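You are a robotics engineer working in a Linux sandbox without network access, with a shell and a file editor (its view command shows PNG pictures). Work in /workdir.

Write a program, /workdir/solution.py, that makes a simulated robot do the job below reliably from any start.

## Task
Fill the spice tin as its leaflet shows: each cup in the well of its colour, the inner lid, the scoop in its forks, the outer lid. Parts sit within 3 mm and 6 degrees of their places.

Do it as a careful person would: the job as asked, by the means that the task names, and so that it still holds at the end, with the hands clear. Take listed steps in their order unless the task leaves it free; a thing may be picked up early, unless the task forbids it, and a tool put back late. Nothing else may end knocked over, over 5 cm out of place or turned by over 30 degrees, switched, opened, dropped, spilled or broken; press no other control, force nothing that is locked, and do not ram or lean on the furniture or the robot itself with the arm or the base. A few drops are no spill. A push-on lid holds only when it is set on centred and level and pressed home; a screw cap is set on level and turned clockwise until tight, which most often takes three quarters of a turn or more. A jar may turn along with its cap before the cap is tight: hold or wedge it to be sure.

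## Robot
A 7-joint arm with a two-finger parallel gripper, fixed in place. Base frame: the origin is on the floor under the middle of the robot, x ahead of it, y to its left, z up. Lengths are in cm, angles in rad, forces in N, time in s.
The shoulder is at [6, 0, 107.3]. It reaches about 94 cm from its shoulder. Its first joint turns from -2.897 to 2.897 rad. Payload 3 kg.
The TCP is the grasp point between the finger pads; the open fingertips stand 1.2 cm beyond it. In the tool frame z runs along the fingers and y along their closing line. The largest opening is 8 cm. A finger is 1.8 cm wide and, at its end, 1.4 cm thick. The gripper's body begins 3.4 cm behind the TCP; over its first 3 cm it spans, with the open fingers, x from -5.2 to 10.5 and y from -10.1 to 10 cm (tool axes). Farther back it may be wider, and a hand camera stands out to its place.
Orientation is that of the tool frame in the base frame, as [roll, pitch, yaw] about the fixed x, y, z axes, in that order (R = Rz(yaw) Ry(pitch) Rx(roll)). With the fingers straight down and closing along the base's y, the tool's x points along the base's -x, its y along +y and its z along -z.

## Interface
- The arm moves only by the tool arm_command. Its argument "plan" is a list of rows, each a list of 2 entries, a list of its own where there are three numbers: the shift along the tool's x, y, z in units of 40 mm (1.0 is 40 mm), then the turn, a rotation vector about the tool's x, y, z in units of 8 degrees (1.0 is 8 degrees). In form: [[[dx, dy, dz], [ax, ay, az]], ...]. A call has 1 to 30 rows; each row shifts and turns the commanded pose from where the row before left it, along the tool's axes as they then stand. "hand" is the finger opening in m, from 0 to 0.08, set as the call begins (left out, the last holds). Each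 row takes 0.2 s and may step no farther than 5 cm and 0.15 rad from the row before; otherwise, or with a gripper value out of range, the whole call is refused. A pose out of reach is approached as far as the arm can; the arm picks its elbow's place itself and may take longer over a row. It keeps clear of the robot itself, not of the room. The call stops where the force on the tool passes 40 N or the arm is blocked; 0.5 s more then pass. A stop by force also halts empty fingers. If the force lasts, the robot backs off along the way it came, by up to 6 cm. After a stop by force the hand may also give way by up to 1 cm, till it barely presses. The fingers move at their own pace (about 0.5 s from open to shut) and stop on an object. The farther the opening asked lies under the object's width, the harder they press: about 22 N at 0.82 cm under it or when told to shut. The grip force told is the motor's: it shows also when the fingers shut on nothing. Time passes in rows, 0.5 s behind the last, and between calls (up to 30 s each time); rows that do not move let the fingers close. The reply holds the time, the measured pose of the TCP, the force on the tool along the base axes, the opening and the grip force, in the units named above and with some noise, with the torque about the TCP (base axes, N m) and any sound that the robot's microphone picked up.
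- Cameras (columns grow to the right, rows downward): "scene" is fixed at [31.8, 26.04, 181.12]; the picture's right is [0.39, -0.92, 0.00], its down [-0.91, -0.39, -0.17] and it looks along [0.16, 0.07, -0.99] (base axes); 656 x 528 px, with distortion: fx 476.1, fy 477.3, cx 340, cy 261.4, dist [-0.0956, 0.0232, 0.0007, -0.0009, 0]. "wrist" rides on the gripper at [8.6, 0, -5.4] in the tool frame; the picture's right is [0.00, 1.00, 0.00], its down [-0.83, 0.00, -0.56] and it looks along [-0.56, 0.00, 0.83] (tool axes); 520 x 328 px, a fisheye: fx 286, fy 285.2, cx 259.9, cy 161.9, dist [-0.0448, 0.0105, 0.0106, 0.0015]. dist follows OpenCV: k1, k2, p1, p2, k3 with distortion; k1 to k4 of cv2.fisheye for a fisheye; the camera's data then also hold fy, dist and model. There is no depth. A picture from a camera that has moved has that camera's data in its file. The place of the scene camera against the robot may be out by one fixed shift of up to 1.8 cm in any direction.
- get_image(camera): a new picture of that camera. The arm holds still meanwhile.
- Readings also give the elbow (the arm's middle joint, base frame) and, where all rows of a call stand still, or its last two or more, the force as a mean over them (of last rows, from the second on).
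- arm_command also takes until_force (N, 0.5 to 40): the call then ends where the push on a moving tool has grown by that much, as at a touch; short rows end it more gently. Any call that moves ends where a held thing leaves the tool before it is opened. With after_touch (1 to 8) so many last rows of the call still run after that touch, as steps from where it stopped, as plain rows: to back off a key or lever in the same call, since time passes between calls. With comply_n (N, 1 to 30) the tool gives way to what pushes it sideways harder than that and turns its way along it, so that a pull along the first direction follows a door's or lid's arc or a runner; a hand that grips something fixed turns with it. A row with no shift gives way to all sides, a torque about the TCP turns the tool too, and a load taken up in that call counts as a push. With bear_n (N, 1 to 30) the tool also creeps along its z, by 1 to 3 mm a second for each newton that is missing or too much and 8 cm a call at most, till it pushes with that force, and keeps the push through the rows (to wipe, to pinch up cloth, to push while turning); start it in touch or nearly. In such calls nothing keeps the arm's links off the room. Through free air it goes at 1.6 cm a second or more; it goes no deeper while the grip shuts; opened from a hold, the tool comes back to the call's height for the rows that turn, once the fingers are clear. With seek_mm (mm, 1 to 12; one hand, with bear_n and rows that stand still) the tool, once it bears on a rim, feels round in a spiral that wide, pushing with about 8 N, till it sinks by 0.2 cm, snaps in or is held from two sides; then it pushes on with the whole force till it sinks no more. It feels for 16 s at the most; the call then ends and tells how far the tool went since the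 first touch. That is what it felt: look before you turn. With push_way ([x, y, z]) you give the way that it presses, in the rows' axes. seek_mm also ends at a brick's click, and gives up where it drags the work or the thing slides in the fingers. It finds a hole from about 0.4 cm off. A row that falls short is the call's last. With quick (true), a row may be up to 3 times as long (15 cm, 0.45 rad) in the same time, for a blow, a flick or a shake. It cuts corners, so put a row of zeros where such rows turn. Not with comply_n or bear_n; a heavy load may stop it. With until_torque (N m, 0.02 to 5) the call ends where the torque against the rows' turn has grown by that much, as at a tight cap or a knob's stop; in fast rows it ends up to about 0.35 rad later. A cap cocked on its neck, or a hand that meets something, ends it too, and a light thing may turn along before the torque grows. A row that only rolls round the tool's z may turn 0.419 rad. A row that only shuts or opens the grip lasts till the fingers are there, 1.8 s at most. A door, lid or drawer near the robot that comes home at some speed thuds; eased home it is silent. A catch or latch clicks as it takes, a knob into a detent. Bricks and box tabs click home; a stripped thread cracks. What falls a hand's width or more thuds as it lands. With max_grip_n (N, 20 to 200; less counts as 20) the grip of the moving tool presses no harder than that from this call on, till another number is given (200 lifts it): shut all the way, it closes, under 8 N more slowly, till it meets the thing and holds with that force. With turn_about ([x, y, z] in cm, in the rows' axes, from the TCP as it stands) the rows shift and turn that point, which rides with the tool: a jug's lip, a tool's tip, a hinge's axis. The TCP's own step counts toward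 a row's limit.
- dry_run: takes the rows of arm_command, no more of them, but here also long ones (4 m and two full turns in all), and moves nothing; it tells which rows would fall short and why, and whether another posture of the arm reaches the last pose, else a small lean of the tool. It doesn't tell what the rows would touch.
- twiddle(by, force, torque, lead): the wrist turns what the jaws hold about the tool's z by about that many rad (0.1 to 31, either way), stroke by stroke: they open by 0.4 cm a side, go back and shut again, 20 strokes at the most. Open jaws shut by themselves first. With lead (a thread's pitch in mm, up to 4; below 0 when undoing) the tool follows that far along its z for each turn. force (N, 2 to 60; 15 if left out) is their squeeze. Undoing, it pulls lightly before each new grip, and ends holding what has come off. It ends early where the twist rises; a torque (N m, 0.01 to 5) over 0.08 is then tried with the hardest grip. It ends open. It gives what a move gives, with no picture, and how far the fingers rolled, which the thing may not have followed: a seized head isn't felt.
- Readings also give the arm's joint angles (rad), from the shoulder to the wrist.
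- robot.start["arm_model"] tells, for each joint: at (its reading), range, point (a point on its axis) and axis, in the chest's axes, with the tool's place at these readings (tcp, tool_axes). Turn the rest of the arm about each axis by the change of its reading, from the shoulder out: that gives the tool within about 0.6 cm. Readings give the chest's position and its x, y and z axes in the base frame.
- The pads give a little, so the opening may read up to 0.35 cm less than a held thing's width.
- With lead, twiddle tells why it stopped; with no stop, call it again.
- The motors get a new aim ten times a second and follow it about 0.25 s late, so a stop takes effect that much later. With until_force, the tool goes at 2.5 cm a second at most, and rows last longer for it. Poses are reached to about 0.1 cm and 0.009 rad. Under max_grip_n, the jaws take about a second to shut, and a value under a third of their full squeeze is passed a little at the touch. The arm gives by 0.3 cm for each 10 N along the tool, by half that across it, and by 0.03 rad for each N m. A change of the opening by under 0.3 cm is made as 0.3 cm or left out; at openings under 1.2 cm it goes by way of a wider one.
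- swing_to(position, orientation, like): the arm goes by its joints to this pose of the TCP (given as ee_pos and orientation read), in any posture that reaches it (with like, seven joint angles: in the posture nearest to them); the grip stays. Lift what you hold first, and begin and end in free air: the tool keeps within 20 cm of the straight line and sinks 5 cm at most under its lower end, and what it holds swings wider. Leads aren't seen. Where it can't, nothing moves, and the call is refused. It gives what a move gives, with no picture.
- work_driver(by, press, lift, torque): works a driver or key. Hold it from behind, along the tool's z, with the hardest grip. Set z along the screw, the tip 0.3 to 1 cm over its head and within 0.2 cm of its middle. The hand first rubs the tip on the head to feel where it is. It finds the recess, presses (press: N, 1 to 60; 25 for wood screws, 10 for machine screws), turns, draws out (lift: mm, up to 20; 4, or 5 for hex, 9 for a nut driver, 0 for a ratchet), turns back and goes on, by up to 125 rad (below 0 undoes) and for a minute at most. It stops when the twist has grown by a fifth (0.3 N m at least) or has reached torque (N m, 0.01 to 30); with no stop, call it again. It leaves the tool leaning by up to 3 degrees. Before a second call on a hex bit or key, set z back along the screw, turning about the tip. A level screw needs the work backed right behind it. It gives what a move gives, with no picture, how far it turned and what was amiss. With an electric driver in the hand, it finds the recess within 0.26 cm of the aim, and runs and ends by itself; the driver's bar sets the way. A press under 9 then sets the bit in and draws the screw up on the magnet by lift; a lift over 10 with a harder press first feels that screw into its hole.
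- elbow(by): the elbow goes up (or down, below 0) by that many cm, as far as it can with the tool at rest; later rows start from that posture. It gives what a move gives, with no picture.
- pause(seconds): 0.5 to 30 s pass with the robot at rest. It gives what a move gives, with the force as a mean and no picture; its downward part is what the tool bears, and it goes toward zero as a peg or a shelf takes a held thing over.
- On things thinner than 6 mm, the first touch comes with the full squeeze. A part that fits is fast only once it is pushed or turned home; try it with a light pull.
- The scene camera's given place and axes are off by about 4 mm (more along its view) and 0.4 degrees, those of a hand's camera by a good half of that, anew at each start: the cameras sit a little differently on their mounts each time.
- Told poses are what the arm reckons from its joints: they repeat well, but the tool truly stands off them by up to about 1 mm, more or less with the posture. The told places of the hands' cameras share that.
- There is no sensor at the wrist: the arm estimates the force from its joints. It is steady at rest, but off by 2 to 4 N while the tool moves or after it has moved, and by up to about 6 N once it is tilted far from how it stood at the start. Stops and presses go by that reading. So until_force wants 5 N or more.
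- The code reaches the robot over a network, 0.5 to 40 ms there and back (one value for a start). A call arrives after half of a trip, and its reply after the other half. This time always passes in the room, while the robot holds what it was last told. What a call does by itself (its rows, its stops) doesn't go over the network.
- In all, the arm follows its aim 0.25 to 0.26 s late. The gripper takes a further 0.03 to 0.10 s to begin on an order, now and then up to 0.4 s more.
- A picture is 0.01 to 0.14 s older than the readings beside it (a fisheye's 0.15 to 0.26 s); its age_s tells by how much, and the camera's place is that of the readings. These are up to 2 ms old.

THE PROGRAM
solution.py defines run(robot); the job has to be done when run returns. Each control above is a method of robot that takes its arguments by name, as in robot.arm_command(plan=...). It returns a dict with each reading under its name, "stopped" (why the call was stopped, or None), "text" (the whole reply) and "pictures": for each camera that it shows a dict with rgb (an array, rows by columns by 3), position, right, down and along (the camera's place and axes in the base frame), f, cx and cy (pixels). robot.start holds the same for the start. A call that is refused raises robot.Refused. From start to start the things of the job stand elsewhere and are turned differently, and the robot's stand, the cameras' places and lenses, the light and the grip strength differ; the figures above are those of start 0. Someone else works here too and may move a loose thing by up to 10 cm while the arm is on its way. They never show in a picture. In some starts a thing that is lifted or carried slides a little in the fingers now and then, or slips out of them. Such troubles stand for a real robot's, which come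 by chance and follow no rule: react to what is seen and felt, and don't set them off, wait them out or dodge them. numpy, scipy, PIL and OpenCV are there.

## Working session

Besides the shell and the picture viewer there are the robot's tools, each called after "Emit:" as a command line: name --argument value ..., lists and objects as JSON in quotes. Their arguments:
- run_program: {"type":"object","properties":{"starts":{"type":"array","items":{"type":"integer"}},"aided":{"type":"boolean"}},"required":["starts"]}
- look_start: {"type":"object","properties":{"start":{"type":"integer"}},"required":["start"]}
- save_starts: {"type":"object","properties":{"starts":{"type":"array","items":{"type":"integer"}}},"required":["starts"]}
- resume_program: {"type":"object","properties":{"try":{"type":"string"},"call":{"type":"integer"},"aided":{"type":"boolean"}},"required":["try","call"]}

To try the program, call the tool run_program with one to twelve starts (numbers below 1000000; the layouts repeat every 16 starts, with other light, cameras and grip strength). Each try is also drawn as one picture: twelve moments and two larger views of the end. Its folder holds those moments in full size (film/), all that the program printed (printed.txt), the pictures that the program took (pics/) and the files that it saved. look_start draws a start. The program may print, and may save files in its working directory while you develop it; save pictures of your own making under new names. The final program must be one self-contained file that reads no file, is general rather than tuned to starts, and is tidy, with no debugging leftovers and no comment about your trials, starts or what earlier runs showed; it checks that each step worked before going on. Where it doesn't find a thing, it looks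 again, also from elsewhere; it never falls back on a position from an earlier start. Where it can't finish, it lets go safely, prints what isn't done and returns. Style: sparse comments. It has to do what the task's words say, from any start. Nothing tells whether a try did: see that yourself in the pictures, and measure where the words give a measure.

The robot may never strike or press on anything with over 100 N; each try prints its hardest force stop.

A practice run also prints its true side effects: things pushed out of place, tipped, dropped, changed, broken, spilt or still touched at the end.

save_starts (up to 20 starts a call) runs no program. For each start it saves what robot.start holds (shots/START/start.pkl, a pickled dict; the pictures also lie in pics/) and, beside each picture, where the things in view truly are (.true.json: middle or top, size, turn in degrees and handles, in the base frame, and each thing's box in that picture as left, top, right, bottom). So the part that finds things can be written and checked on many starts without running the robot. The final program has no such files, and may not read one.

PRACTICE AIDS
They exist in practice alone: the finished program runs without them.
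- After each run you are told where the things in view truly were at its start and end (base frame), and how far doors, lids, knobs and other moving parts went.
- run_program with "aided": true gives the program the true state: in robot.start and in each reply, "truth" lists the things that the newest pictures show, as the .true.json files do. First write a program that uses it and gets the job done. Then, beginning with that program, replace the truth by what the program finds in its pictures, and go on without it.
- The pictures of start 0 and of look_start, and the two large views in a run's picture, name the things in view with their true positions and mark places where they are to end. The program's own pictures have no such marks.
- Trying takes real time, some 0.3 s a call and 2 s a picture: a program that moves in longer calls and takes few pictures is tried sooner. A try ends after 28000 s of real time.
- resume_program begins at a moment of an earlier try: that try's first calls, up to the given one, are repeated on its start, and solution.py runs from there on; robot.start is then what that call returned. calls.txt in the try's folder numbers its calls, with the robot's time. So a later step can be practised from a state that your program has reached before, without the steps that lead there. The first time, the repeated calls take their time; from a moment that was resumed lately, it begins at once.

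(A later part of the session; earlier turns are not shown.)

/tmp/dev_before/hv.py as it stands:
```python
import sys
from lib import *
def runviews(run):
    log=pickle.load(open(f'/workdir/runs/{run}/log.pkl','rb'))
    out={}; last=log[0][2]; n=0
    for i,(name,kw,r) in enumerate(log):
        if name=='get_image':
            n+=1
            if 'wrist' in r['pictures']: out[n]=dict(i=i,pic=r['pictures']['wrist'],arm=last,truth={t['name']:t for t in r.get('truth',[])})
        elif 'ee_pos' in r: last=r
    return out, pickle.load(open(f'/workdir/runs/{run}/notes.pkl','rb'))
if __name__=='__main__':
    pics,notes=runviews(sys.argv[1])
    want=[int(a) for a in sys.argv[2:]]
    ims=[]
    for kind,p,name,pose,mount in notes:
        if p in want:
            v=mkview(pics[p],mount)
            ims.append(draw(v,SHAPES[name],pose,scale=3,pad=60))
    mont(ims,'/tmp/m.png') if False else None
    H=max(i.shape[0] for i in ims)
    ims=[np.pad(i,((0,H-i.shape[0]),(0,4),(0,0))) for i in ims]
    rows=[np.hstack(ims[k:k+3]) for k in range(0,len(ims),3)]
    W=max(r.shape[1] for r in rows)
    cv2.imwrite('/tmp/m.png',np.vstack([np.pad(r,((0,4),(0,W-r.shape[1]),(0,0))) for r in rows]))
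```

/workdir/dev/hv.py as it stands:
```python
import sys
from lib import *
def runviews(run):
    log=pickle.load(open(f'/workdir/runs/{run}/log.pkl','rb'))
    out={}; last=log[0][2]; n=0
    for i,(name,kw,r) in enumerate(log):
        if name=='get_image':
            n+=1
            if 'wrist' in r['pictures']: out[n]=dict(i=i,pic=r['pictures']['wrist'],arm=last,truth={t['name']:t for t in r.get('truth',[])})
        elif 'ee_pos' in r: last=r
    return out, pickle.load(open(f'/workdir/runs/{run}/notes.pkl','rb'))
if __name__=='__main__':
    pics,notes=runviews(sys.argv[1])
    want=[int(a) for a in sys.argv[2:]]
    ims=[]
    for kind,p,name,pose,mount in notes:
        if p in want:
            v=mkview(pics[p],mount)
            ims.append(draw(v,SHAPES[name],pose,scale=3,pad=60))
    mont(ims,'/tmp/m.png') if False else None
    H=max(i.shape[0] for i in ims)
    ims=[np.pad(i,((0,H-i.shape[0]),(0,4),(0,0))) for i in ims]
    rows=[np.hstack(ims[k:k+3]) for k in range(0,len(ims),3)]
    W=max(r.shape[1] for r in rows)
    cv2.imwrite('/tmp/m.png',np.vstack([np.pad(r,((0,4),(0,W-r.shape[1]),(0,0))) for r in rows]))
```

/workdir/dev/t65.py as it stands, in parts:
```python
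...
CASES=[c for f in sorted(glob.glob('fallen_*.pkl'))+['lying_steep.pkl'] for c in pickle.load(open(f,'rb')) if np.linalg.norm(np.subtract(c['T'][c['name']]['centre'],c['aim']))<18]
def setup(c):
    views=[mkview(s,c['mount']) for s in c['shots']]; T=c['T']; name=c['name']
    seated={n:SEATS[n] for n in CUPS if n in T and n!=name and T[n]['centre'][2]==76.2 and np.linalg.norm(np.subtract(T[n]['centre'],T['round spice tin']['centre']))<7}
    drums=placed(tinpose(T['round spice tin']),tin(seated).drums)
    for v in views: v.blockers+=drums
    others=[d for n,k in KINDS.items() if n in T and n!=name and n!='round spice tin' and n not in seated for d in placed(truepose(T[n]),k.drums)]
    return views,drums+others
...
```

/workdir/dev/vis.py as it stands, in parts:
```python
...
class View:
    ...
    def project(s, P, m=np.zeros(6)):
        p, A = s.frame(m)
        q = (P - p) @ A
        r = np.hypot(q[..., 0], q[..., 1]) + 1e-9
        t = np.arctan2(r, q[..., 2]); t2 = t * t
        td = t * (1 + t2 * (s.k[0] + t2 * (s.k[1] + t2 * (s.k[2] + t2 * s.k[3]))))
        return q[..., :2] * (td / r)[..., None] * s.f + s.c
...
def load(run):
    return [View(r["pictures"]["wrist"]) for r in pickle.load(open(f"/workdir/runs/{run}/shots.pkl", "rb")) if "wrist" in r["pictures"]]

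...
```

```bash
cd /workdir/dev && cat p4*.py p5*.py; cat build.sh; cat t65.py; cat t69.py
```

```text
# ---------------------------------------------------------------- arm

SHOULDER = np.array([6.0, 0.0, 107.3])
WRIST_BACK, WRIST_SIDE = 20.7, 8.8
STRETCH = (23.5, 71.6)
TWIST = (-124 * DEG, 222 * DEG)
FINGERS_DOWN = turn(np.pi * Y)
CAMERA_PLACE, CAMERA_PITCH = np.array([8.6, 0.0, -5.4]), 34 * DEG


def tool_pose(point, heading, lean=0.0):
    """The camera looks toward heading; a positive lean points the fingers that way too."""
    return shift(*point) @ turn(heading * Z) @ turn(-lean * Y) @ FINGERS_DOWN


def bearing(point):
    return np.arctan2(point[..., 1] - SHOULDER[1], point[..., 0] - SHOULDER[0])


def twist_of(tool):
    """The hand's heading against the way from the shoulder to it."""
    return wrap(yaw_of(tool @ FINGERS_DOWN) - bearing(tool[..., :3, 3]), np.mean(TWIST))


def stretch_of(tool):
    """How far the wrist is from the shoulder."""
    x, y, z = np.einsum("...ij,...i->j...", tool[..., :3, :3], SHOULDER - tool[..., :3, 3])
    return np.hypot(np.hypot(x, y) - WRIST_SIDE, z + WRIST_BACK)


def reachable(tool, spare=0.0):
    stretch, twist = stretch_of(tool), twist_of(tool)
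    return (STRETCH[0] <= stretch) & (stretch <= STRETCH[1] - spare) & (TWIST[0] <= twist) & (twist <= TWIST[1])


def view_pose(target, twist, pitch, distance):
    """A reachable pose whose camera aims at target, as near as may be to this twist and this pitch from the vertical."""
    for share, angle in product((1, 0.6, 0.3), sorted(np.arange(0, 62, 2) * DEG, key=lambda a: abs(a - pitch))):
        heading = bearing(target) + share * twist
        eye = target - distance * apply(turn(heading * Z), [np.sin(angle), 0, -np.cos(angle)])
        tool = tool_pose(eye, heading, angle - CAMERA_PITCH) @ shift(*-CAMERA_PLACE)
        if reachable(tool, spare=1):
            return tool
    raise Trouble("a place is out of sight")


def arc(start, end):
    """The way from start to end round the shoulder, with the wrist turning within its range."""
    def split(tool):
        x, y = tool[:2, 3] - SHOULDER[:2]
        way, twist = bearing(tool[:3, 3]), twist_of(tool)
        slant = step_to(turn((way + twist) * Z), tool @ FINGERS_DOWN)[3:]
        return np.array([np.hypot(x, y), way, tool[2, 3], twist, *slant])

    first, last = split(start), split(end)
    limit = max(stretch_of(start), stretch_of(end), STRETCH[1] - 2)

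    def at(share):
        radius, way, height, twist, *slant = first + share * (last - first)
        spoke, hand = shift(*SHOULDER[:2], height) @ turn(way * Z), turn(twist * Z) @ turn(slant) @ FINGERS_DOWN
        too_far = max(stretch_of(spoke @ shift(radius) @ hand) - limit, 0)
        return spoke @ shift(radius - too_far) @ hand
    return at


def eased(way, pace):
    """Poses along the way that start and end gently and lie no farther apart than the pace."""
    probe = [way(share) for share in np.linspace(0, 1, 11)]
    steps = [step_to(a, b) for a, b in zip(probe, probe[1:])]
    length = 10 * max(max(np.linalg.norm(step[:3]) / pace, np.linalg.norm(step[3:]) / 0.14) for step in steps)
    count = int(1.5 * length) + 1
    return [way(3 * s * s - 2 * s ** 3) for s in np.arange(1, count + 1) / count]


def row(start, end):
    step = step_to(start, end)
    return [(step[:3] / 4).tolist(), (step[3:] / (8 * DEG)).tolist()]


class Arm:
    """Keeps track of the measured pose and of the commanded one (aim), from which the rows count."""

    def __init__(self, robot):
        self.robot = robot
        self.note(robot.start)
        self.aim = self.pose

    def note(self, reply):
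        self.pose = shift(*reply["ee_pos"]) @ turn(Rotation.from_euler("xyz", reply["orientation"]).as_rotvec())
        self.gap = reply["finger_gap"]
        self.joints = reply["joint angles"]
        self.stopped = reply["stopped"]

    def miss(self, tool):
        return np.linalg.norm(self.pose[:3, 3] - tool[:3, 3])

    def follow(self, path, **options):
        """Runs through the poses; false if the robot stopped on the way."""
        for first in range(0, len(path), 30):
            part = path[first:first + 30]
            try:
                self.note(self.robot.arm_command(plan=[row(a, b) for a, b in zip([self.aim] + part, part)], **options))
            except self.robot.Refused as refusal:
                raise Trouble(f"a move was refused ({refusal})") from refusal
            if self.stopped:
                self.aim = self.pose
                return False
            self.aim = part[-1]
        astray = self.miss(self.aim) > 0.4 or np.linalg.norm(step_to(self.aim, self.pose)[3:]) > 1.5 * DEG
        self.aim = self.pose if astray else between(self.aim, self.pose, 0.3)
        return True

    def move(self, tool, pace=3.5):
        """A smooth move through free air."""
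        for _ in range(2):
            if not self.follow(eased(arc(self.aim, tool), pace) + [tool] * 3):
                raise Trouble(f"a move was stopped ({self.stopped})")
            if self.miss(tool) < 0.6:
                return
        raise Trouble("a move fell short")

    def settle(self, tool):
        """Moves there and works off the joints' stiction."""
        for _ in range(3):
            self.move(tool)
            if apart(self.pose, tool) < 0.06:
                break

    def feel(self, tool, force, stride=0.4):
        """A straight, slow move that ends at a touch; true if there was one."""
        count = int(np.linalg.norm(tool[:3, 3] - self.aim[:3, 3]) / stride) + 1
        return not self.follow([between(self.aim, tool, (i + 1) / count) for i in range(count)], until_force=force)

    def unwind(self):
        """The elbow creeps round from move to move; this brings it back before a joint reaches its end."""
        if abs(self.joints[2]) < 1.0:
            return
        way = bearing(self.pose[:3, 3])
        tool = tool_pose(SHOULDER + apply(turn(way * Z), [40, 0, -3]), way)
        with suppress(Trouble):
            self.move(tool)
        with suppress(self.robot.Refused):
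            angles = Rotation.from_matrix(tool[:3, :3]).as_euler("xyz")
            self.note(self.robot.swing_to(position=tool[:3, 3].tolist(), orientation=angles.tolist(),
                                          like=[float(way), 0, 0, 2.2, 0, 0.9, 0]))
            self.aim = self.pose

    def at_height(self, z):
        return shift(z=z - self.aim[2, 3]) @ self.aim

    def fingers(self, gap):
        self.follow([self.aim] * 3, hand=float(np.clip(gap, 0, 8)) / 100)


# ---------------------------------------------------------------- grasps

# width, opening, release: finger gaps when holding, taking and letting go
# bites: where on the part the pads' middles may close, the best first
# pitch: how far the hand may lean against the part at the tin, in degrees
# leans: how far it may pitch and roll against a part that is only set aside
# spins: how many ways round the hand may stand to the part
# play: how far the part may sit off its planned pose in the fingers
# foot: how far the part reaches below its origin
# depth: how far it sinks into its place
# proud: how high over its place it may stand to be let go
# slack: how far beside its place it may be seen to count as in it
# wrong_way: the cost of setting the part down turned otherwise than its place
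Grip = namedtuple("Grip", "width opening release bites pitch leans spins play foot depth proud slack wrong_way")
CUP_GRIP = Grip(4.55, 6.0, 5.0, [(x, 0, z) for z in (-1.4, -1.0, -0.6, -2.0, -2.6) for x in (0, -0.33, 0.33)],
                pitch=16, leans=(180, 0), spins=24, play=(0.3, 0.04, 0.5, 0.005, 0.15, 1e-3),
                foot=CUP_HEIGHT, depth=1.0, proud=0.45, slack=0.3, wrong_way=0)
GRIPS = {**dict.fromkeys(CUPS, CUP_GRIP),
         "inner lid": Grip(2.0, 3.6, 3.0, [(0, 0, 1.65), (0, 0, 1.85)],
                           pitch=44, leans=(44, 0), spins=24, play=(0.1, 0.1, 0.3, 0.03, 0.03, 0.02),
                           foot=0, depth=0.6, proud=0.3, slack=0.4, wrong_way=12),
         "scoop": Grip(1.1, 2.6, 2.0, [(-3.49, 0, 0.4)],
                       pitch=0, leans=(44, 20), spins=2, play=(0.02, 0.04, 0.3, 0.01, 0.12, 0.01),
                       foot=0.55, depth=0.7, proud=0.35, slack=0.2, wrong_way=np.inf),
         "outer lid": Grip(2.75, 4.4, 3.8, [(0, 0, 4.7), (0, 0, 4.95)],
                           pitch=44, leans=(44, 0), spins=24, play=(0.15, 0.04, 0.3, 0.005, 0.05, 1e-3),
                           foot=0, depth=1.5, proud=0.7, slack=0.4, wrong_way=0)}
PAD_MIDDLE, FINGERTIP = 0.6, 1.2
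MOST_LEAN = 46 * DEG

# For a part that stands, lies or is upside down: the tilt from which it drops onto its foot or its side.
RIGHTING = (0.0, 34 * DEG, 116 * DEG)


def hand_lines(gap):
    """Short lines of three points through the fingers and under the hand's body, and which are the body's."""
    fingers = [[[x, side * (gap / 2 + share * max(1.4, 1.05 + 0.52 * up)), FINGERTIP - up] for share in (0, 0.5, 1)]
               for x, side, up in product((-0.9, 0.9), (-1, 1), (0, 0.7, 1.2, 2, 2.8))]
    body = [[[x, y + step, -3.4] for step in (-2.5, 0, 2.5)] for x, y in product(np.linspace(-5.2, 10.5, 6), (-7.5, 0, 7.5))]
    return np.array(fingers + body), np.array([[False]] * len(fingers) + [[True]] * len(body))


def awkwardness(all_tools, gap, drums):
    """The cost of each tool pose: infinite if out of reach or in collision."""
    costs, lean = np.full(all_tools.shape[:-2], np.inf), np.pi - tilt_of(all_tools)
    chosen = (lean < MOST_LEAN) & reachable(all_tools) & reachable(shift(z=8) @ all_tools)
    tools, (lines, body) = all_tools[chosen], hand_lines(gap)
    wanted, needed = np.where(body, 1.5, 0.5), np.where(body, 0.5, -0.1)
    points = lines @ np.swapaxes(tools[:, None, :3, :3], 2, 3) + tools[:, None, None, :3, 3]
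    lowest = points[..., 2][:, body[:, 0]].min((1, 2))
    possible = lowest > BOARD + 0.7
    cost = ((twist_of(tools) / (110 * DEG)) ** 2 + lean[chosen] * (1 + lean[chosen]) + 0.25 * np.maximum(82 - lowest, 0)
            + 0.3 * np.maximum(stretch_of(tools) - STRETCH[1] + 4, 0))
    for drum in drums:
        if (np.linalg.norm(tools[:, :3, 3] - drum.pose[:3, 3], axis=1) < drum.radius + 18).any():
            x, y, z = np.moveaxis(apply(inverse(drum.pose), points), -1, 0)
            out = np.hypot(x, y)
            within = np.where(body, -1, drum.bore) - out.max(2, keepdims=True)
            beyond = np.where(body, out, out.min(2, keepdims=True)) - drum.radius
            room = np.maximum(np.maximum(within, beyond), np.maximum(z - drum.height, -z - 1))
            cost += 3 * np.maximum(1 - room / wanted, 0).max((1, 2)) ** 2
            possible &= (room > needed).all((1, 2))
    costs[chosen] = np.where(possible, cost, np.inf)
    return costs


def spins(grip):
    return np.array([turn(2 * np.pi * i / grip.spins * Z) for i in range(grip.spins)])


def plan_grasp(name, pose, targets, drums, leans, whim):
    """A grasp with which the part can also be left on one of the targets, or None; whim varies the choice.

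    It is given as the part's pose, turned to suit the hand if the part is round, and the tool's pose.
    """
    grip = GRIPS[name]
    options = list(product(grip.bites, *(np.arange(-most, most + 1, 4) * DEG for most in leans)))
    grasps = np.array([shift(*bite) @ turn(roll * X) @ turn(pitch * Y) @ FINGERS_DOWN @ shift(z=-PAD_MIDDLE)
                       for bite, pitch, roll in options])
    hub = shift(*grip.bites[0][:2])
    ways = hub @ spins(grip) @ inverse(hub)
    grasps = ways @ grasps[:, None]
    cost = awkwardness(pose @ grasps, grip.opening, drums + placed(pose, SHAPES[name].drums))
    cost = np.maximum(cost, awkwardness(pose @ grasps, grip.width, drums))
    cost += np.array([[np.abs(np.subtract(bite, grip.bites[0])).sum() + 3 * abs(roll)] for bite, _, roll in options])
    useful = np.isfinite(cost).any(1)
    leave = np.min([awkwardness(target @ grasps[useful], grip.release, drums) for target in targets], axis=0)
    cost[useful] += 1.2 * np.minimum(leave, leave.min(1, keepdims=True) + grip.wrong_way)
    cost += whim * np.random.default_rng().random(cost.shape)
    option, spin = np.unravel_index(cost.argmin(), cost.shape)
    if np.isinf(cost[option, spin]):
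        return None
    return pose @ ways[spin] if grip.wrong_way == 0 else pose, pose @ grasps[option, spin]


def plan_seat(name, hold, targets, drums):
    """The pose on one of the targets in which the held part can best be set down."""
    grip = GRIPS[name]
    seats = np.array(targets)[:, None] @ spins(grip)
    cost = awkwardness(seats @ inverse(hold), grip.release, drums)
    cost[:, 1:] += grip.wrong_way
    if np.isinf(cost.min()):
        raise Trouble(f"there is no room to set the {name} down")
    return seats[np.unravel_index(cost.argmin(), cost.shape)]


def underside(name, pose):
    tilt = tilt_of(pose)
    return pose[2, 3] - GRIPS[name].foot * max(np.cos(tilt), 0) - max(SHAPES[name].radii) * np.sin(tilt)


def tipped(name, spot, tilt):
    """The poses of a part that touches down on the spot with this tilt, facing every way."""
    pose = turn(tilt * Y) @ shift(z=CUP_HEIGHT / 2)
    return list(spot @ spins(CUP_GRIP) @ shift(z=-underside(name, pose)) @ pose)
#!/bin/bash
cd /workdir/dev
if [ "$1" = final ]; then cat p[0-9]_*.py > ../solution.py; else cat p[0-9]_*.py dbg_rec.py $1 > ../solution.py; fi
python -m py_compile ../solution.py && wc -l ../solution.py
import os; os.environ['OMP_NUM_THREADS']='1'; os.environ['OPENBLAS_NUM_THREADS']='1'
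from hv import *
import time,glob
from multiprocessing import Pool
CASES=[c for f in sorted(glob.glob('fallen_*.pkl'))+['lying_steep.pkl'] for c in pickle.load(open(f,'rb')) if np.linalg.norm(np.subtract(c['T'][c['name']]['centre'],c['aim']))<18]
def setup(c):
    views=[mkview(s,c['mount']) for s in c['shots']]; T=c['T']; name=c['name']
    seated={n:SEATS[n] for n in CUPS if n in T and n!=name and T[n]['centre'][2]==76.2 and np.linalg.norm(np.subtract(T[n]['centre'],T['round spice tin']['centre']))<7}
    drums=placed(tinpose(T['round spice tin']),tin(seated).drums)
    for v in views: v.blockers+=drums
    others=[d for n,k in KINDS.items() if n in T and n!=name and n!='round spice tin' and n not in seated for d in placed(truepose(T[n]),k.drums)]
    return views,drums+others
def ev(c):
    t=c['T'][c['name']]
    views,drums=setup(c); t0=time.time(); sh=SHAPES[c['name']]
    L=spot_fallen(sh,views,shift(*c['aim'][:2],78.4))
    L=[p for p in L if not within(drums,apply(p,-1.8*Z),1)]
    d=lambda p: np.linalg.norm(apply(p,-1.8*Z)-t['centre'])
    k=next((i for i,p in enumerate(L) if d(p)<1),None)
    dist=np.linalg.norm(views[1].eye-c['aim'])
    s=f"{c['run']} {c['ps'][0]} n{len(views)} {c['name'][:6]} tilt {t['tilt']} dist {dist:.0f} {time.time()-t0:.0f}s rank {k}/{len(L)} "+(f"d {d(L[k]):.2f}" if k is not None else "")
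    if dist<25:
        for p in L[:2]:
            q=confirm(sh,p,views); sc=max(fit(sh,x,views,sh.spread).score for x in (p,p@sh.flip))
            s+=f" => ({sc:.2f}) "+("NONE" if q is None else f"d {d(q):.2f} tilt {tilt_of(q)/DEG:.0f}")
            if q is not None: break
    return s
if __name__=='__main__':
    with Pool(2) as p:
        for s in p.imap(ev,[c for c in CASES if c["run"].startswith(tuple(sys.argv[1:]))]):
            if s: print(s,flush=True)
from t65 import *
def ev(c):
    t=c['T'][c['name']]
    views,drums=setup(c); sh=SHAPES[c['name']]
    dist=np.linalg.norm(views[1].eye-c['aim'])
    L=spot_fallen(sh,views,shift(*c['aim'][:2],78.4))
    L=[p for p in L if not within(drums,apply(p,-1.8*Z),1)]
    d=lambda p: np.linalg.norm(apply(p,-1.8*Z)-t['centre'])
    s=f"{c['run']} {c['ps'][0]} tilt {t['tilt']} dist {dist:.0f} off {np.linalg.norm(c['aim'][:2]-t['centre'][:2]):.0f} found {[(round(float(d(p)),1),round(tilt_of(p)/DEG)) for p in L[:3]]}"
    if dist<25 and t['tilt']>170:
        scatter = np.array(sh.spread) * [0.1, 0.1, 0.3, 1, 1, 0.1]
        for g in (truepose(t)@sh.flip,truepose(t)):
            f=polish(sh,g,views,sh.spread,scatter)
            each=[fit(sh,f.pose,[v],[1e-3]*6,reaches=(1.5,)).score for v in views]
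            s+=f"\n     d {d(f.pose):5.2f} tilt {tilt_of(f.pose)/DEG:.0f} score {f.score:.2f} each {np.round(each,2)} miss {off_colour(sh,[f.pose],views)[0]:.2f} {np.array([off_colour(SHAPES[n],[f.pose],views)[0] for n in CUPS])}"
    return s
if __name__=='__main__':
    with Pool(2) as p:
        for s in p.imap(ev,[c for c in CASES if c['run'].startswith(tuple(sys.argv[1:]))]):
            if s: print(s,flush=True)
```

```bash
cd /workdir/dev && mkdir -p bak/ctx8 && cp p[0-9]_*.py bak/ctx8/ && time python t69.py 043 040 2>&1 | tail -90
```

```text
040_start38 54 tilt 109 dist 32 off 4 found [(5.5, 13)]
040_start38 57 tilt 109 dist 20 off 5 found [(0.2, 68), (0.2, 113)]
040_start38 60 tilt 109 dist 20 off 10 found []
040_start38 63 tilt 109 dist 20 off 11 found [(11.3, 120), (1.4, 86)]
040_start38 67 tilt 109 dist 32 off 10 found []
040_start38 104 tilt 109 dist 47 off 10 found [(45.1, 58), (45.4, 118), (1.7, 161)]
040_start38 147 tilt 109 dist 24 off 10 found []
040_start39 24 tilt 39 dist 32 off 3 found [(0.7, 9)]
040_start39 27 tilt 39 dist 20 off 1 found [(0.7, 53), (24.4, 155)]
040_start40 24 tilt 96 dist 32 off 2 found [(0.1, 100), (0.2, 76)]
040_start40 27 tilt 96 dist 20 off 6 found [(0.3, 84)]
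040_start40 30 tilt 96 dist 20 off 10 found [(0.3, 91)]
040_start40 37 tilt 96 dist 32 off 14 found []
040_start40 40 tilt 96 dist 20 off 2 found [(0.1, 95), (13.0, 83), (15.6, 122)]
040_start40 46 tilt 90 dist 32 off 2 found [(0.1, 90), (0.2, 88), (18.7, 173)]
040_start40 49 tilt 90 dist 20 off 2 found [(0.1, 90), (0.1, 91)]
040_start40 58 tilt 90 dist 32 off 2 found [(0.1, 90), (23.5, 90), (0.1, 91)]
040_start40 130 tilt 87 dist 32 off 3 found []
040_start40 133 tilt 87 dist 20 off 10 found [(0.1, 87), (13.3, 112), (15.1, 113)]
040_start40 136 tilt 87 dist 32 off 2 found [(0.1, 86), (0.2, 91)]
040_start40 139 tilt 87 dist 20 off 10 found [(18.0, 116), (21.2, 116), (16.4, 116)]
040_start40 142 tilt 87 dist 20 off 2 found [(0.1, 86), (13.6, 83), (0.2, 89)]
040_start40 145 tilt 87 dist 20 off 10 found [(0.1, 86), (0.2, 94)]
040_start40 158 tilt 87 dist 46 off 2 found []
040_start40 168 tilt 87 dist 20 off 2 found [(0.1, 86), (13.6, 89), (0.2, 89)]
043_start73 29 tilt 180 dist 31 off 3 found [(0.1, 180), (35.9, 166), (7.3, 175)]
043_start73 32 tilt 180 dist 20 off 0 found [(0.0, 180)]
     d  0.04 tilt 180 score 0.59 each [0.59 0.55 0.62] miss inf [inf inf inf inf inf inf inf]
     d  0.12 tilt 1 score 0.52 each [0.49 0.55 0.52] miss 1.26 [1.26 0.9  0.56 0.34 0.42 0.16 0.68]
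043_start73 38 tilt 180 dist 20 off 3 found [(0.1, 180)]
     d  0.07 tilt 180 score 0.57 each [0.6  0.53 0.56] miss inf [inf inf inf inf inf inf inf]
     d  0.19 tilt 2 score 0.49 each [0.5  0.44 0.52] miss 1.23 [1.23 0.85 0.56 0.43 0.34 0.13 0.67]
043_start73 67 tilt 180 dist 46 off 3 found [(0.0, 179), (10.1, 178), (8.3, 168)]
043_start73 73 tilt 180 dist 20 off 8 found [(0.0, 179), (31.5, 168)]
     d  0.05 tilt 180 score 0.62 each [0.52 0.63 0.71] miss inf [inf inf inf inf inf inf inf]
     d  0.18 tilt 1 score 0.53 each [0.49 0.5  0.62] miss 1.29 [1.29 0.94 0.6  0.14 0.52 0.37 0.69]
043_start73 78 tilt 180 dist 31 off 0 found [(0.1, 180), (33.5, 172)]
043_start73 84 tilt 180 dist 20 off 3 found [(0.0, 179), (26.3, 174)]
     d  0.03 tilt 180 score 0.57 each [0.55 0.52 0.61] miss inf [inf inf inf inf inf inf inf]
     d  0.19 tilt 2 score 0.52 each [0.47 0.52 0.56] miss 1.24 [1.24 0.89 0.55 0.42 0.38 0.11 0.69]
043_start73 107 tilt 180 dist 47 off 0 found [(0.1, 180), (9.8, 170), (7.3, 174)]
043_start73 116 tilt 180 dist 20 off 0 found [(0.1, 180)]
     d  0.05 tilt 180 score 0.58 each [0.58 0.53 0.62] miss inf [inf inf inf inf inf inf inf]
     d  0.12 tilt 1 score 0.52 each [0.48 0.54 0.55] miss 1.26 [1.26 0.89 0.57 0.34 0.41 0.16 0.69]
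043_start73 145 tilt 180 dist 24 off 0 found [(0.0, 180), (7.2, 179)]
     d  0.05 tilt 180 score 0.58 each [0.65 0.48 0.62] miss inf [inf inf inf inf inf inf inf]
     d  0.15 tilt 1 score 0.55 each [0.53 0.49 0.62] miss 1.29 [1.29 0.94 0.58 0.21 0.49 0.29 0.69]
043_start73 151 tilt 180 dist 20 off 7 found [(0.1, 179)]
     d  0.09 tilt 180 score 0.59 each [0.59 0.52 0.63] miss inf [inf inf inf inf inf inf inf]
     d  0.18 tilt 3 score 0.51 each [0.53 0.51 0.48] miss 1.21 [1.21 0.83 0.55 0.45 0.32 0.12 0.66]
043_start73 317 tilt 180 dist 31 off 5 found [(0.1, 180)]
043_start73 323 tilt 180 dist 20 off 5 found [(0.1, 180)]
     d  0.06 tilt 180 score 0.57 each [0.59 0.57 0.52] miss inf [inf inf inf inf inf inf inf]
     d  0.23 tilt 1 score 0.48 each [0.48 0.4  0.54] miss 1.27 [1.27 0.9  0.57 0.29 0.44 0.21 0.67]
043_start73 329 tilt 90 dist 32 off 3 found [(0.1, 90), (0.1, 88), (18.0, 88)]
043_start73 332 tilt 90 dist 20 off 2 found [(0.1, 90), (0.2, 86)]
043_start78 67 tilt 180 dist 32 off 4 found [(0.0, 179)]
043_start78 70 tilt 180 dist 20 off 0 found [(0.0, 180)]
     d  0.03 tilt 180 score 0.62 each [0.61 0.6  0.66] miss inf [inf inf inf inf inf inf inf]
     d  0.30 tilt 1 score 0.46 each [0.48 0.45 0.43] miss 0.67 [1.24 0.91 0.58 0.17 0.48 0.36 0.67]
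043_start78 75 tilt 180 dist 32 off 0 found [(0.0, 179)]
043_start78 78 tilt 180 dist 20 off 0 found [(0.1, 180)]
     d  0.06 tilt 179 score 0.58 each [0.53 0.61 0.58] miss inf [inf inf inf inf inf inf inf]
     d  0.27 tilt 2 score 0.42 each [0.45 0.44 0.37] miss 0.67 [1.24 0.9  0.57 0.18 0.48 0.34 0.67]
043_start78 84 tilt 90 dist 32 off 3 found [(0.1, 90), (0.2, 93)]
043_start78 87 tilt 90 dist 20 off 2 found [(0.0, 90), (0.1, 87)]
real	4m42.501s
user	8m36.722s
sys	0m37.348s
```

View /workdir/start0/pics/000_scene.png

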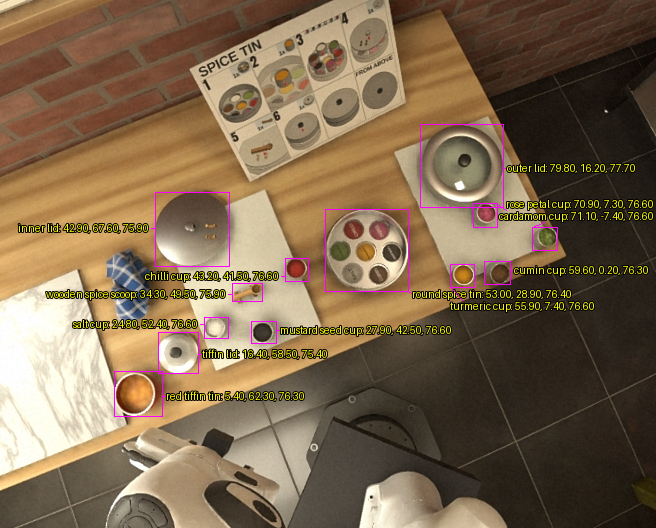

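```bash
cd /workdir/dev && cat hv.py && cat > t75.py <<'E'
from t65 import *
rows=[]
for c in CASES:
    t=c['T'][c['name']]
    if not c['run'].startswith('043') or t['tilt']<170: continue
    views,drums=setup(c)
    if np.linalg.norm(views[1].eye-c['aim'])>25: continue
    row=[]
    for v,s in zip(views,c['shots']):
        x,y=v.project(np.array(t['centre'],float)+[0,0,1]).round().astype(int)
        im=cv2.copyMakeBorder(v.image.astype(np.uint8),60,60,60,60,cv2.BORDER_CONSTANT)
        row.append(cv2.resize(im[y+5:y+115,x+5:x+115],None,fx=1.5,fy=1.5))
    rows.append(np.hstack(row))
n=len(rows)//2*2
M=np.vstack([np.hstack(rows[i:i+2]) for i in range(0,n,2)])
cv2.imwrite('/tmp/m.png',M[...,::-1])
E
python t75.py; ls -la t71.pkl; sed -n 1,40p t71.py
```

```text
import sys
from lib import *
def runviews(run):
    log=pickle.load(open(f'/workdir/runs/{run}/log.pkl','rb'))
    out={}; last=log[0][2]; n=0
    for i,(name,kw,r) in enumerate(log):
        if name=='get_image':
            n+=1
            if 'wrist' in r['pictures']: out[n]=dict(i=i,pic=r['pictures']['wrist'],arm=last,truth={t['name']:t for t in r.get('truth',[])})
        elif 'ee_pos' in r: last=r
    return out, pickle.load(open(f'/workdir/runs/{run}/notes.pkl','rb'))
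if __name__=='__main__':
    pics,notes=runviews(sys.argv[1])
    want=[int(a) for a in sys.argv[2:]]
    ims=[]
    for kind,p,name,pose,mount in notes:
        if p in want:
            v=mkview(pics[p],mount)
            ims.append(draw(v,SHAPES[name],pose,scale=3,pad=60))
    mont(ims,'/tmp/m.png') if False else None
    H=max(i.shape[0] for i in ims)
    ims=[np.pad(i,((0,H-i.shape[0]),(0,4),(0,0))) for i in ims]
    rows=[np.hstack(ims[k:k+3]) for k in range(0,len(ims),3)]
    W=max(r.shape[1] for r in rows)
    cv2.imwrite('/tmp/m.png',np.vstack([np.pad(r,((0,4),(0,W-r.shape[1]),(0,0))) for r in rows]))
-rw-r--r-- 1 agent agent 214391 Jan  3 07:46 t71.pkl
import os; os.environ['OMP_NUM_THREADS']='1'; os.environ['OPENBLAS_NUM_THREADS']='1'
from hv import *
from multiprocessing import Pool
def ev(f):
    c=pickle.load(open(f,'rb')); T=c['T']; sc=c['scene']; out=[]
    aimed=sc['position']+sc['along']*(BOARD-sc['position'][2])/sc['along'][2]
    views=[mkview(s,np.zeros(6)) for s in c['shots'][:7]]
    for name,sh in KINDS.items():
        poses=in_range(spot(sh,views,flat(sh.level)))
        for k,p in enumerate(poses[:5]):
            near=facing(views,apply(p,sh.rise*Z))
            if not near: continue
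            each=[fit(sh,p,[v],[1e-3]*6,reaches=(1.5,)).score for v in near]
            out.append(dict(run=c['run'],name=name,rank=k,xy=p[:2,3],d=apart(p,truepose(T[name])),each=each,score=fit(sh,p,near,[1e-3]*6,reaches=(1.5,)).score,miss=off_colour(sh,[p],near)[0],
                misses=[off_colour(sh,[p],[v])[0] for v in near],tin=apart(p,tinpose(T['round spice tin'])),aim=np.linalg.norm(p[:2,3]-aimed[:2]),z=p[2,3]-sh.level,nv=sum(v.sees(apply(p,sh.rise*Z)[None])[0] for v in views),
                leaf=np.linalg.norm(p[:2,3]-T['spice tin leaflet']['centre'][:2])))
    return out
if __name__=='__main__':
    with Pool(2) as p: R=sum(p.map(ev,sorted(glob.glob('sv/*.pkl'))),[])
    pickle.dump(R,open('t71.pkl','wb'))
```

View /tmp/m.png

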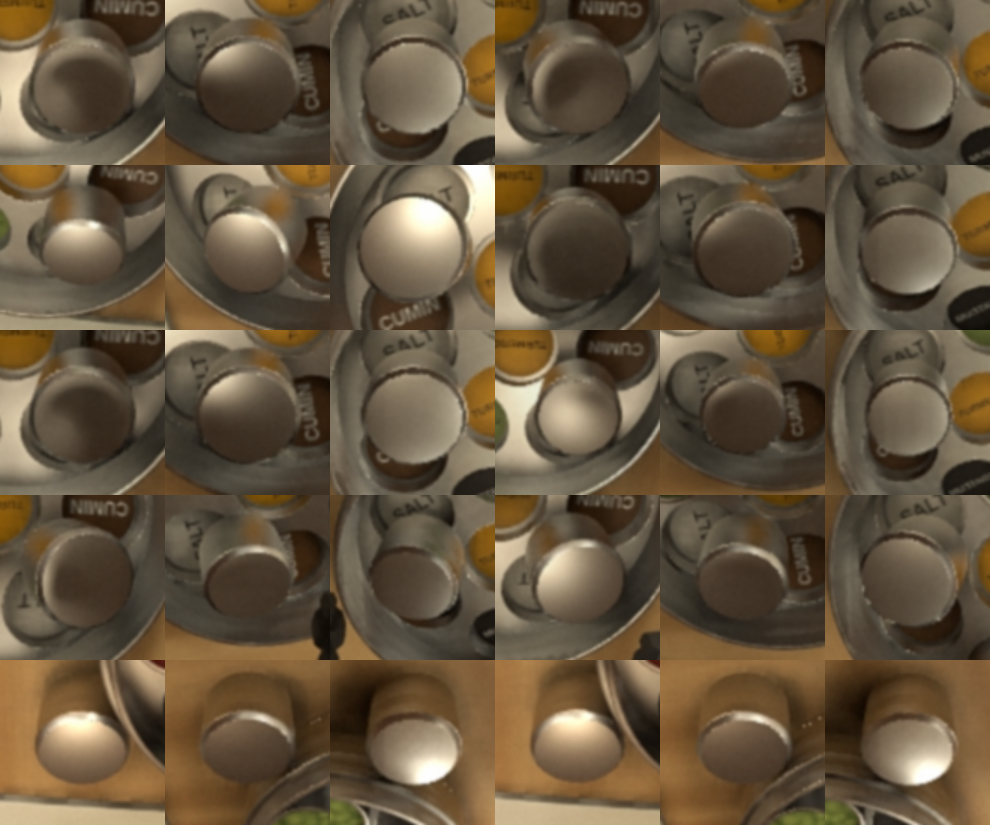

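```bash
cd /workdir/dev && cat t74.py; cat t73.py | head -30; ls -la /workdir/runs/ | tail -30; ls -la /workdir/runs/043_start70
```

```text
from hv import *
c=pickle.load(open('sv/041_start70.pkl','rb')); s=c['shots'][0]; v0=mkview(s,np.zeros(6)); cam=inverse(tool_of(s['arm']))@v0.told
def cover(sweep):
    B,Rr=np.meshgrid(np.arange(-66,67,2)*DEG,np.arange(94,22,-4)); P=np.dstack([6+Rr*np.cos(B),Rr*np.sin(B),np.full(B.shape,76.5)]); n=0
    for way,radius,height,pitch in sweep:
        heading=way*DEG; eye=apply(shift(*SHOULDER[:2])@turn(heading*Z),[radius,0,height]); tool=tool_pose(eye,heading,pitch*DEG-CAMERA_PITCH)@shift(*-CAMERA_PLACE)
        v=mkview(s,np.zeros(6)); v.told=tool@cam; v.remount(np.zeros(6)); v.blockers=placed(tool,finger_drums(8)); n=n+v.sees(P)
        if way<=0 and way>-20: print('  tool',tool[:3,3],'stretch',stretch_of(tool).round())
    for r,row in zip(Rr[:,0],n): print(r,''.join(str(x) if x else '.' for x in row))
cover(SWEEP)
cover([(w,36,112,12) for w in (42,14,-14,-42)]+[(w,52,112,38) for w in (-42,-14,14,42)])
from hv import *
R=pickle.load(open('t71.pkl','rb')); ims=[]
for f in sorted(glob.glob('sv/*.pkl')):
    run=f[3:-4]
    for name in ('inner lid','outer lid','wooden spice scoop'):
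        r=[x for x in R if x['run']==run and x['name']==name]; t=[x for x in r if x['d']<3.5]
        if name=='wooden spice scoop':
            if t[0]['rank']>0: print(run,'scoop rank',t[0]['rank'],[(x['xy'].round(),x['nv'],round(x['score'],2),round(x['miss'],2)) for x in r[:3]])
            continue
        if t and t[0]['score']-0.7*t[0]['miss']>0.3: continue
        c=pickle.load(open(f,'rb')); sh=KINDS[name]; p=truepose(c['T'][name])
        for mount in (np.zeros(6),c['mount']):
            views=[mkview(s,mount) for s in c['shots'][:7]]; near=facing(views,apply(p,sh.rise*Z))
            q,s=fit(sh,p,near,sh.spread)
            print(run,name,len(t),f"score {s:.2f} miss {off_colour(sh,[q],near)[0]:.2f}",[round(float(off_colour(sh,[q],[v])[0]),2) for v in near],'circles',[[(round(float(a),2),round(float(apart(b,p)),1)) for a,b in circles(v,sh.radii,flat(sh.level+sh.rise)[0]) if apart(b,p)<4] for v in views],'spot',[round(float(apart(x,p)),1) for x in spot(sh,views,flat(sh.level))])
        ims+=[v.rgb[...,::-1] for v in near]
cv2.imwrite('/tmp/m.png',mont(ims,4))
drwxr-xr-x   4 agent agent 4096 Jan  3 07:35 041_start63
drwxr-xr-x   4 agent agent 4096 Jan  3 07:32 041_start64
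drwxr-xr-x   4 agent agent 4096 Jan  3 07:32 041_start65
drwxr-xr-x   4 agent agent 4096 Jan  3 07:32 041_start66
drwxr-xr-x   4 agent agent 4096 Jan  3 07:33 041_start67
drwxr-xr-x   4 agent agent 4096 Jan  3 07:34 041_start68
drwxr-xr-x   4 agent agent 4096 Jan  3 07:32 041_start69
drwxr-xr-x   4 agent agent 4096 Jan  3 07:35 041_start70
drwxr-xr-x   4 agent agent 4096 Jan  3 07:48 042_start103
drwxr-xr-x   4 agent agent 4096 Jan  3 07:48 042_start104
drwxr-xr-x   4 agent agent 4096 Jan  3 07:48 042_start105
drwxr-xr-x   4 agent agent 4096 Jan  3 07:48 042_start106
drwxr-xr-x   4 agent agent 4096 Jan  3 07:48 042_start107
drwxr-xr-x   4 agent agent 4096 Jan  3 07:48 042_start108
drwxr-xr-x   4 agent agent 4096 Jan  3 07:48 042_start109
drwxr-xr-x   4 agent agent 4096 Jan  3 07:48 042_start110
drwxr-xr-x   4 agent agent 4096 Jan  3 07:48 042_start111
drwxr-xr-x   4 agent agent 4096 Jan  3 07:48 042_start123
drwxr-xr-x   4 agent agent 4096 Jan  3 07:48 042_start125
drwxr-xr-x   4 agent agent 4096 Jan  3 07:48 042_start126
drwxr-xr-x   4 agent agent 4096 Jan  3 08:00 043_start70
drwxr-xr-x   4 agent agent 4096 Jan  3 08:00 043_start71
drwxr-xr-x   4 agent agent 4096 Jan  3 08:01 043_start72
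drwxr-xr-x   4 agent agent 4096 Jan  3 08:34 043_start73
drwxr-xr-x   4 agent agent 4096 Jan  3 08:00 043_start74
drwxr-xr-x   4 agent agent 4096 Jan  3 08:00 043_start75
drwxr-xr-x   4 agent agent 4096 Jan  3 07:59 043_start76
drwxr-xr-x   4 agent agent 4096 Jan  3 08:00 043_start77
drwxr-xr-x   4 agent agent 4096 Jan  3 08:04 043_start78
drwxr-xr-x   4 agent agent 4096 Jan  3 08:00 043_start83
total 57428
drwxr-xr-x   4 agent agent     4096 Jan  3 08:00 .
drwxr-xr-x 186 agent agent     4096 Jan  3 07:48 ..
-rw-r--r--   1 agent agent     8449 Jan  1  1970 calls.txt
-rw-r--r--   1 agent agent    12612 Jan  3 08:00 debug.txt
drwxr-xr-x   2 agent agent     4096 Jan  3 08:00 film
-rw-r--r--   1 agent agent  1351263 Jan  1  1970 film.png
-rw-r--r--   1 agent agent  1242034 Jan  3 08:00 lite.pkl
-rw-r--r--   1 agent agent 56064064 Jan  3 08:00 log.pkl
-rw-r--r--   1 agent agent    15365 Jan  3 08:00 notes.pkl
drwxr-xr-x   2 agent agent    12288 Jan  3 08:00 pics
-rw-r--r--   1 agent agent      315 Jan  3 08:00 printed.txt
-rw-r--r--   1 agent agent    69026 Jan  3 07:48 solution.py
```

```bash
cd /workdir/dev && cat dbg_rec.py; cat lib.py | head -60; python - <<'E'
import pickle
n=pickle.load(open('/workdir/runs/043_start70/notes.pkl','rb'))
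for x in n[:12]: print(x[0],x[1],x[2])
E
```

```text
# ---------------------------------------------------------------- development recorder
import pickle as _pickle, time as _time
np.set_printoptions(precision=2, suppress=True, linewidth=220)
_ALIAS = {"tin": "round spice tin", "scoop": "wooden spice scoop"}


class _Rec:
    def __init__(self, robot):
        self._r = robot
        self.start = robot.start
        self.Refused = robot.Refused
        self.log = [("start", {}, robot.start)]
        self.truth = {t["name"]: t for t in robot.start.get("truth", [])}
        self.pics = 0
        self.notes = []

    def __getattr__(self, name):
        f = getattr(self._r, name)
        def call(**kw):
            r = f(**kw)
            self.log.append((name, kw, r))
            if name == "swing_to": _say("swing", np.array(self.log[-2][2].get("joint angles", 0)), np.array(r["joint angles"]), r["stopped"], np.array(r["ee_pos"]) - kw["position"])
            self.pics += name == "get_image"
            for t in r.get("truth", []):
                self.truth[t["name"]] = t
            snd = [l for l in r.get("text", "").splitlines() if any(w in l for w in ("sound", "heard", "click", "thud", "stopped")) and "as much as was asked" not in l]
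            if snd: _say("SOUND", snd)
            return r
        return call

    def save(self):
        _pickle.dump(self.log, open("log.pkl", "wb"))
        _pickle.dump([(n, k, {a: b for a, b in r.items() if a != "pictures"}) for n, k, r in self.log], open("lite.pkl", "wb"))
        _pickle.dump(self.notes, open("notes.pkl", "wb"))


_R = None
_out = []
def _say(*a):
    _out.append(f"[{len(_R.log) - 1} p{_R.pics}] " + " ".join(str(x) for x in a))
def _err(name, pose):
    t = _R.truth.get(_ALIAS.get(name, name))
    if t is None or "size" not in t: return f"at {pose[:3, 3]} tilt {tilt_of(pose) / DEG:.1f}"
    c = apply(pose, [0, 0, -1.8] if name in CUPS else [-2.21, 0, 0] if name == "scoop" else [0, 0, t["size"][2] / 2])
    yaw = "" if name in CUPS or name == "outer lid" else f" dyaw {wrap(yaw_of(pose) - t['yaw'] * DEG) / DEG:.1f}"
    return f"true {t['centre']} err {c - t['centre']} tilt {tilt_of(pose) / DEG:.1f}/{t['tilt']}{yaw}"
def _wrap(owner, name, report):
    f = owner[name] if isinstance(owner, dict) else getattr(owner, name)
    def g(*a, **k):
        try:
            r = f(*a, **k)
        except Trouble as e:
            _say("TROUBLE in", name, e)
            raise
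        report(r, *a, **k)
        return r
    owner.__setitem__(name, g) if isinstance(owner, dict) else setattr(owner, name, g)
_last = {}
_wrap(globals(), "polish", lambda r, *a, **k: _last.update(before=_last.get("polish", 0), polish=r.score, pose0=_last.get("pose"), pose=r.pose))
_wrap(globals(), "fit", lambda r, *a, **k: _last.update(fit=r.score))
def _hold(j):
    h = inverse(j.load.hold)
    return f"tool in part {h[:3, 3]} rot {step_to(FINGERS_DOWN, h)[3:] / DEG}"
def _survey(r, j):
    _say("survey", {n[:4]: len(p) for n, p in j.places.items() if n in j.guessed},
         "wrong:", [n for n, p in j.places.items() if p and _ALIAS.get(n, n) in _R.truth and np.linalg.norm(p[0][:2, 3] - _R.truth[_ALIAS.get(n, n)]["centre"][:2]) > 3.5])
_wrap(Job, "survey", _survey)
_wrap(Job, "calibrate", lambda r, j: _say("mount", j.mount[:3], j.mount[3:] / DEG, _err("tin", j.places["tin"][0]), f"score {_last['polish']:.2f}"))
_wrap(Job, "inspect", lambda r, j, n, g: _R.notes.append(("inspect", _R.pics, n, g if r is None else r, j.mount)) or _say("inspect", n, "NONE" if r is None else _err(n, r), f"score {_last['before']:.2f}/{_last['polish']:.2f}" if n in CUPS else f"score {_last['polish']:.2f}"))
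_wrap(Job, "inspect_fallen", lambda r, j, n, g, d: _R.notes.append(("inspect", _R.pics, n, g if r is None else r, j.mount)) or _say("fallen", n, "NONE" if r is None else _err(n, r), f"score {_last['before']:.2f}/{_last['polish']:.2f}" if n in CUPS else f"score {_last['polish']:.2f}"))
_wrap(globals(), "plan_grasp", lambda r, n, *a: _say("  no grasp") if r is None else _say("  grasp", n, (inverse(r[0]) @ r[1])[:3, 3], f"lean {180 - tilt_of(r[1]) / DEG:.0f} twist {twist_of(r[1]) / DEG:.0f} stretch {stretch_of(r[1]):.1f}"))
_wrap(Job, "take", lambda r, j, n, *a, **k: None)
def _inhand(r, j):
    _R.notes.append(("hand", _R.pics, j.load.name, j.arm.pose @ j.load.hold, j.mount))
    _say("  hand", _hold(j), f"score {_last['polish']:.2f} gap {j.arm.gap:.2f}", _err(j.load.name, j.arm.pose @ j.load.hold))
_wrap(Job, "look_in_hand", _inhand)
def _tin(r, j, v):
    _R.notes.append(("tin", _R.pics, dict(j.seated), j.places["tin"][0], j.mount))
    _say("  tin", _err("tin", j.places["tin"][0]) if r else "NONE", f"score {_last['fit']:.2f}")
_wrap(Job, "refit_tin", _tin)
_wrap(Job, "lower", lambda r, j, s: _say("  lower", f"height {r:.2f} twist {twist_of(j.arm.pose) / DEG:.0f} stretch {stretch_of(j.arm.pose):.1f} off", ((j.arm.pose @ j.load.hold)[:2, 3] - s[:2, 3]), "F", _R.log[-1][2].get("ft_force")))
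_wrap(Job, "in_place", lambda r, j, n, p: apart(p, j.target(n)) < 3 and _say("  in place", r, step_to(j.target(n), p)[:3], step_to(j.target(n), p)[3:] / DEG))
_wrap(Job, "slide_scoop", lambda r, j, p: _say("  slid"))
_wrap(Job, "undisturbed", lambda r, j: _say("undisturbed", r, f"score {_last['before']:.2f}/{_last['polish']:.2f}", step_to(_last["pose"] @ SEATS["scoop"], _last["pose0"])[:2], f"{wrap(yaw_of(_last['pose']) - yaw_of(j.tin_pose())) / DEG:.1f}"))
_wrap(Job, "free_places", lambda r, j, n, p: _say("places", [(q[:2, 3].round(1).tolist(), round(float(unevenness(j.views, q)), 2), round(float(j.room_at(n, q)), 1)) for q in r[:5]]))
_wrap(Job, "check_neighbours", lambda r, j, *p: _say("neighbours", r))
_run = run


def run(robot):
    global _R
    _R = _Rec(robot)
    try:
        _run(_R)
    finally:
        _R.save()
        open("debug.txt", "w").write("\n".join(_out) + "\n")
        print("cpu", round(_time.process_time(), 1), "pics", _R.pics, "calls", len(_R.log))
import glob as _g, os as _os
for _f in sorted(_g.glob("/workdir/dev/p[0-9]_*.py")):
    exec(compile(open(_f).read(), _f, "exec"))
from data import *
from mont import mont
def tool_of(r): return shift(*r["ee_pos"]) @ turn(Rotation.from_euler("xyz", r["orientation"]).as_rotvec())
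def mkview(s, mount):
    v = View(s["pic"], mount, placed(tool_of(s["arm"]), finger_drums(s["arm"]["finger_gap"]))); v.rgb = s["pic"]["rgb"]; return v
def draw(v, shape, pose, scale=3, crop=True, gain=1.0, pad=20):
    im = cv2.resize(np.clip(v.rgb[..., ::-1] * float(gain), 0, 255).astype(np.uint8), None, fx=scale, fy=scale, interpolation=cv2.INTER_CUBIC)
    P, _ = v.outline(shape, pose)
    if not len(P): return im[:10,:10]
    uv = (v.project(P) + 0.5) * scale - 0.5
    for u in uv: cv2.circle(im, tuple(np.round(u * 16).astype(int)), 16, (0, 255, 255), -1, cv2.LINE_AA, 4)
    if crop:
        lo = np.maximum(uv.min(0) - pad, 0).astype(int); hi = (uv.max(0) + pad).astype(int)
        im = im[lo[1]:hi[1], lo[0]:hi[0]]
    return im
def tinpose(t): return shift(*t["centre"][:2], t["foot_top_z"][0]) @ turn(t["yaw"] * DEG * Z)
KINDS = {"round spice tin": tin({}), **{("wooden spice scoop" if n == "scoop" else n): k for n, k in SHAPES.items()}}
def truepose(t):
    n = t["name"]; yaw = turn(t["yaw"] * DEG * Z)
    if n.endswith("cup"): return shift(*t["centre"]) @ shift(z=1.8)
    if "scoop" in n: return shift(*t["centre"]) @ yaw @ shift(2.21)
    return shift(*t["centre"]) @ shift(z=-t["size"][2] / 2) @ yaw
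inspect 13 turmeric cup
hand 15 turmeric cup
hand 16 turmeric cup
tin 16 {}
hand 17 turmeric cup
inspect 19 turmeric cup
tin 19 {}
inspect 21 chilli cup
hand 23 chilli cup
inspect 27 chilli cup
hand 29 chilli cup
hand 30 chilli cup
```

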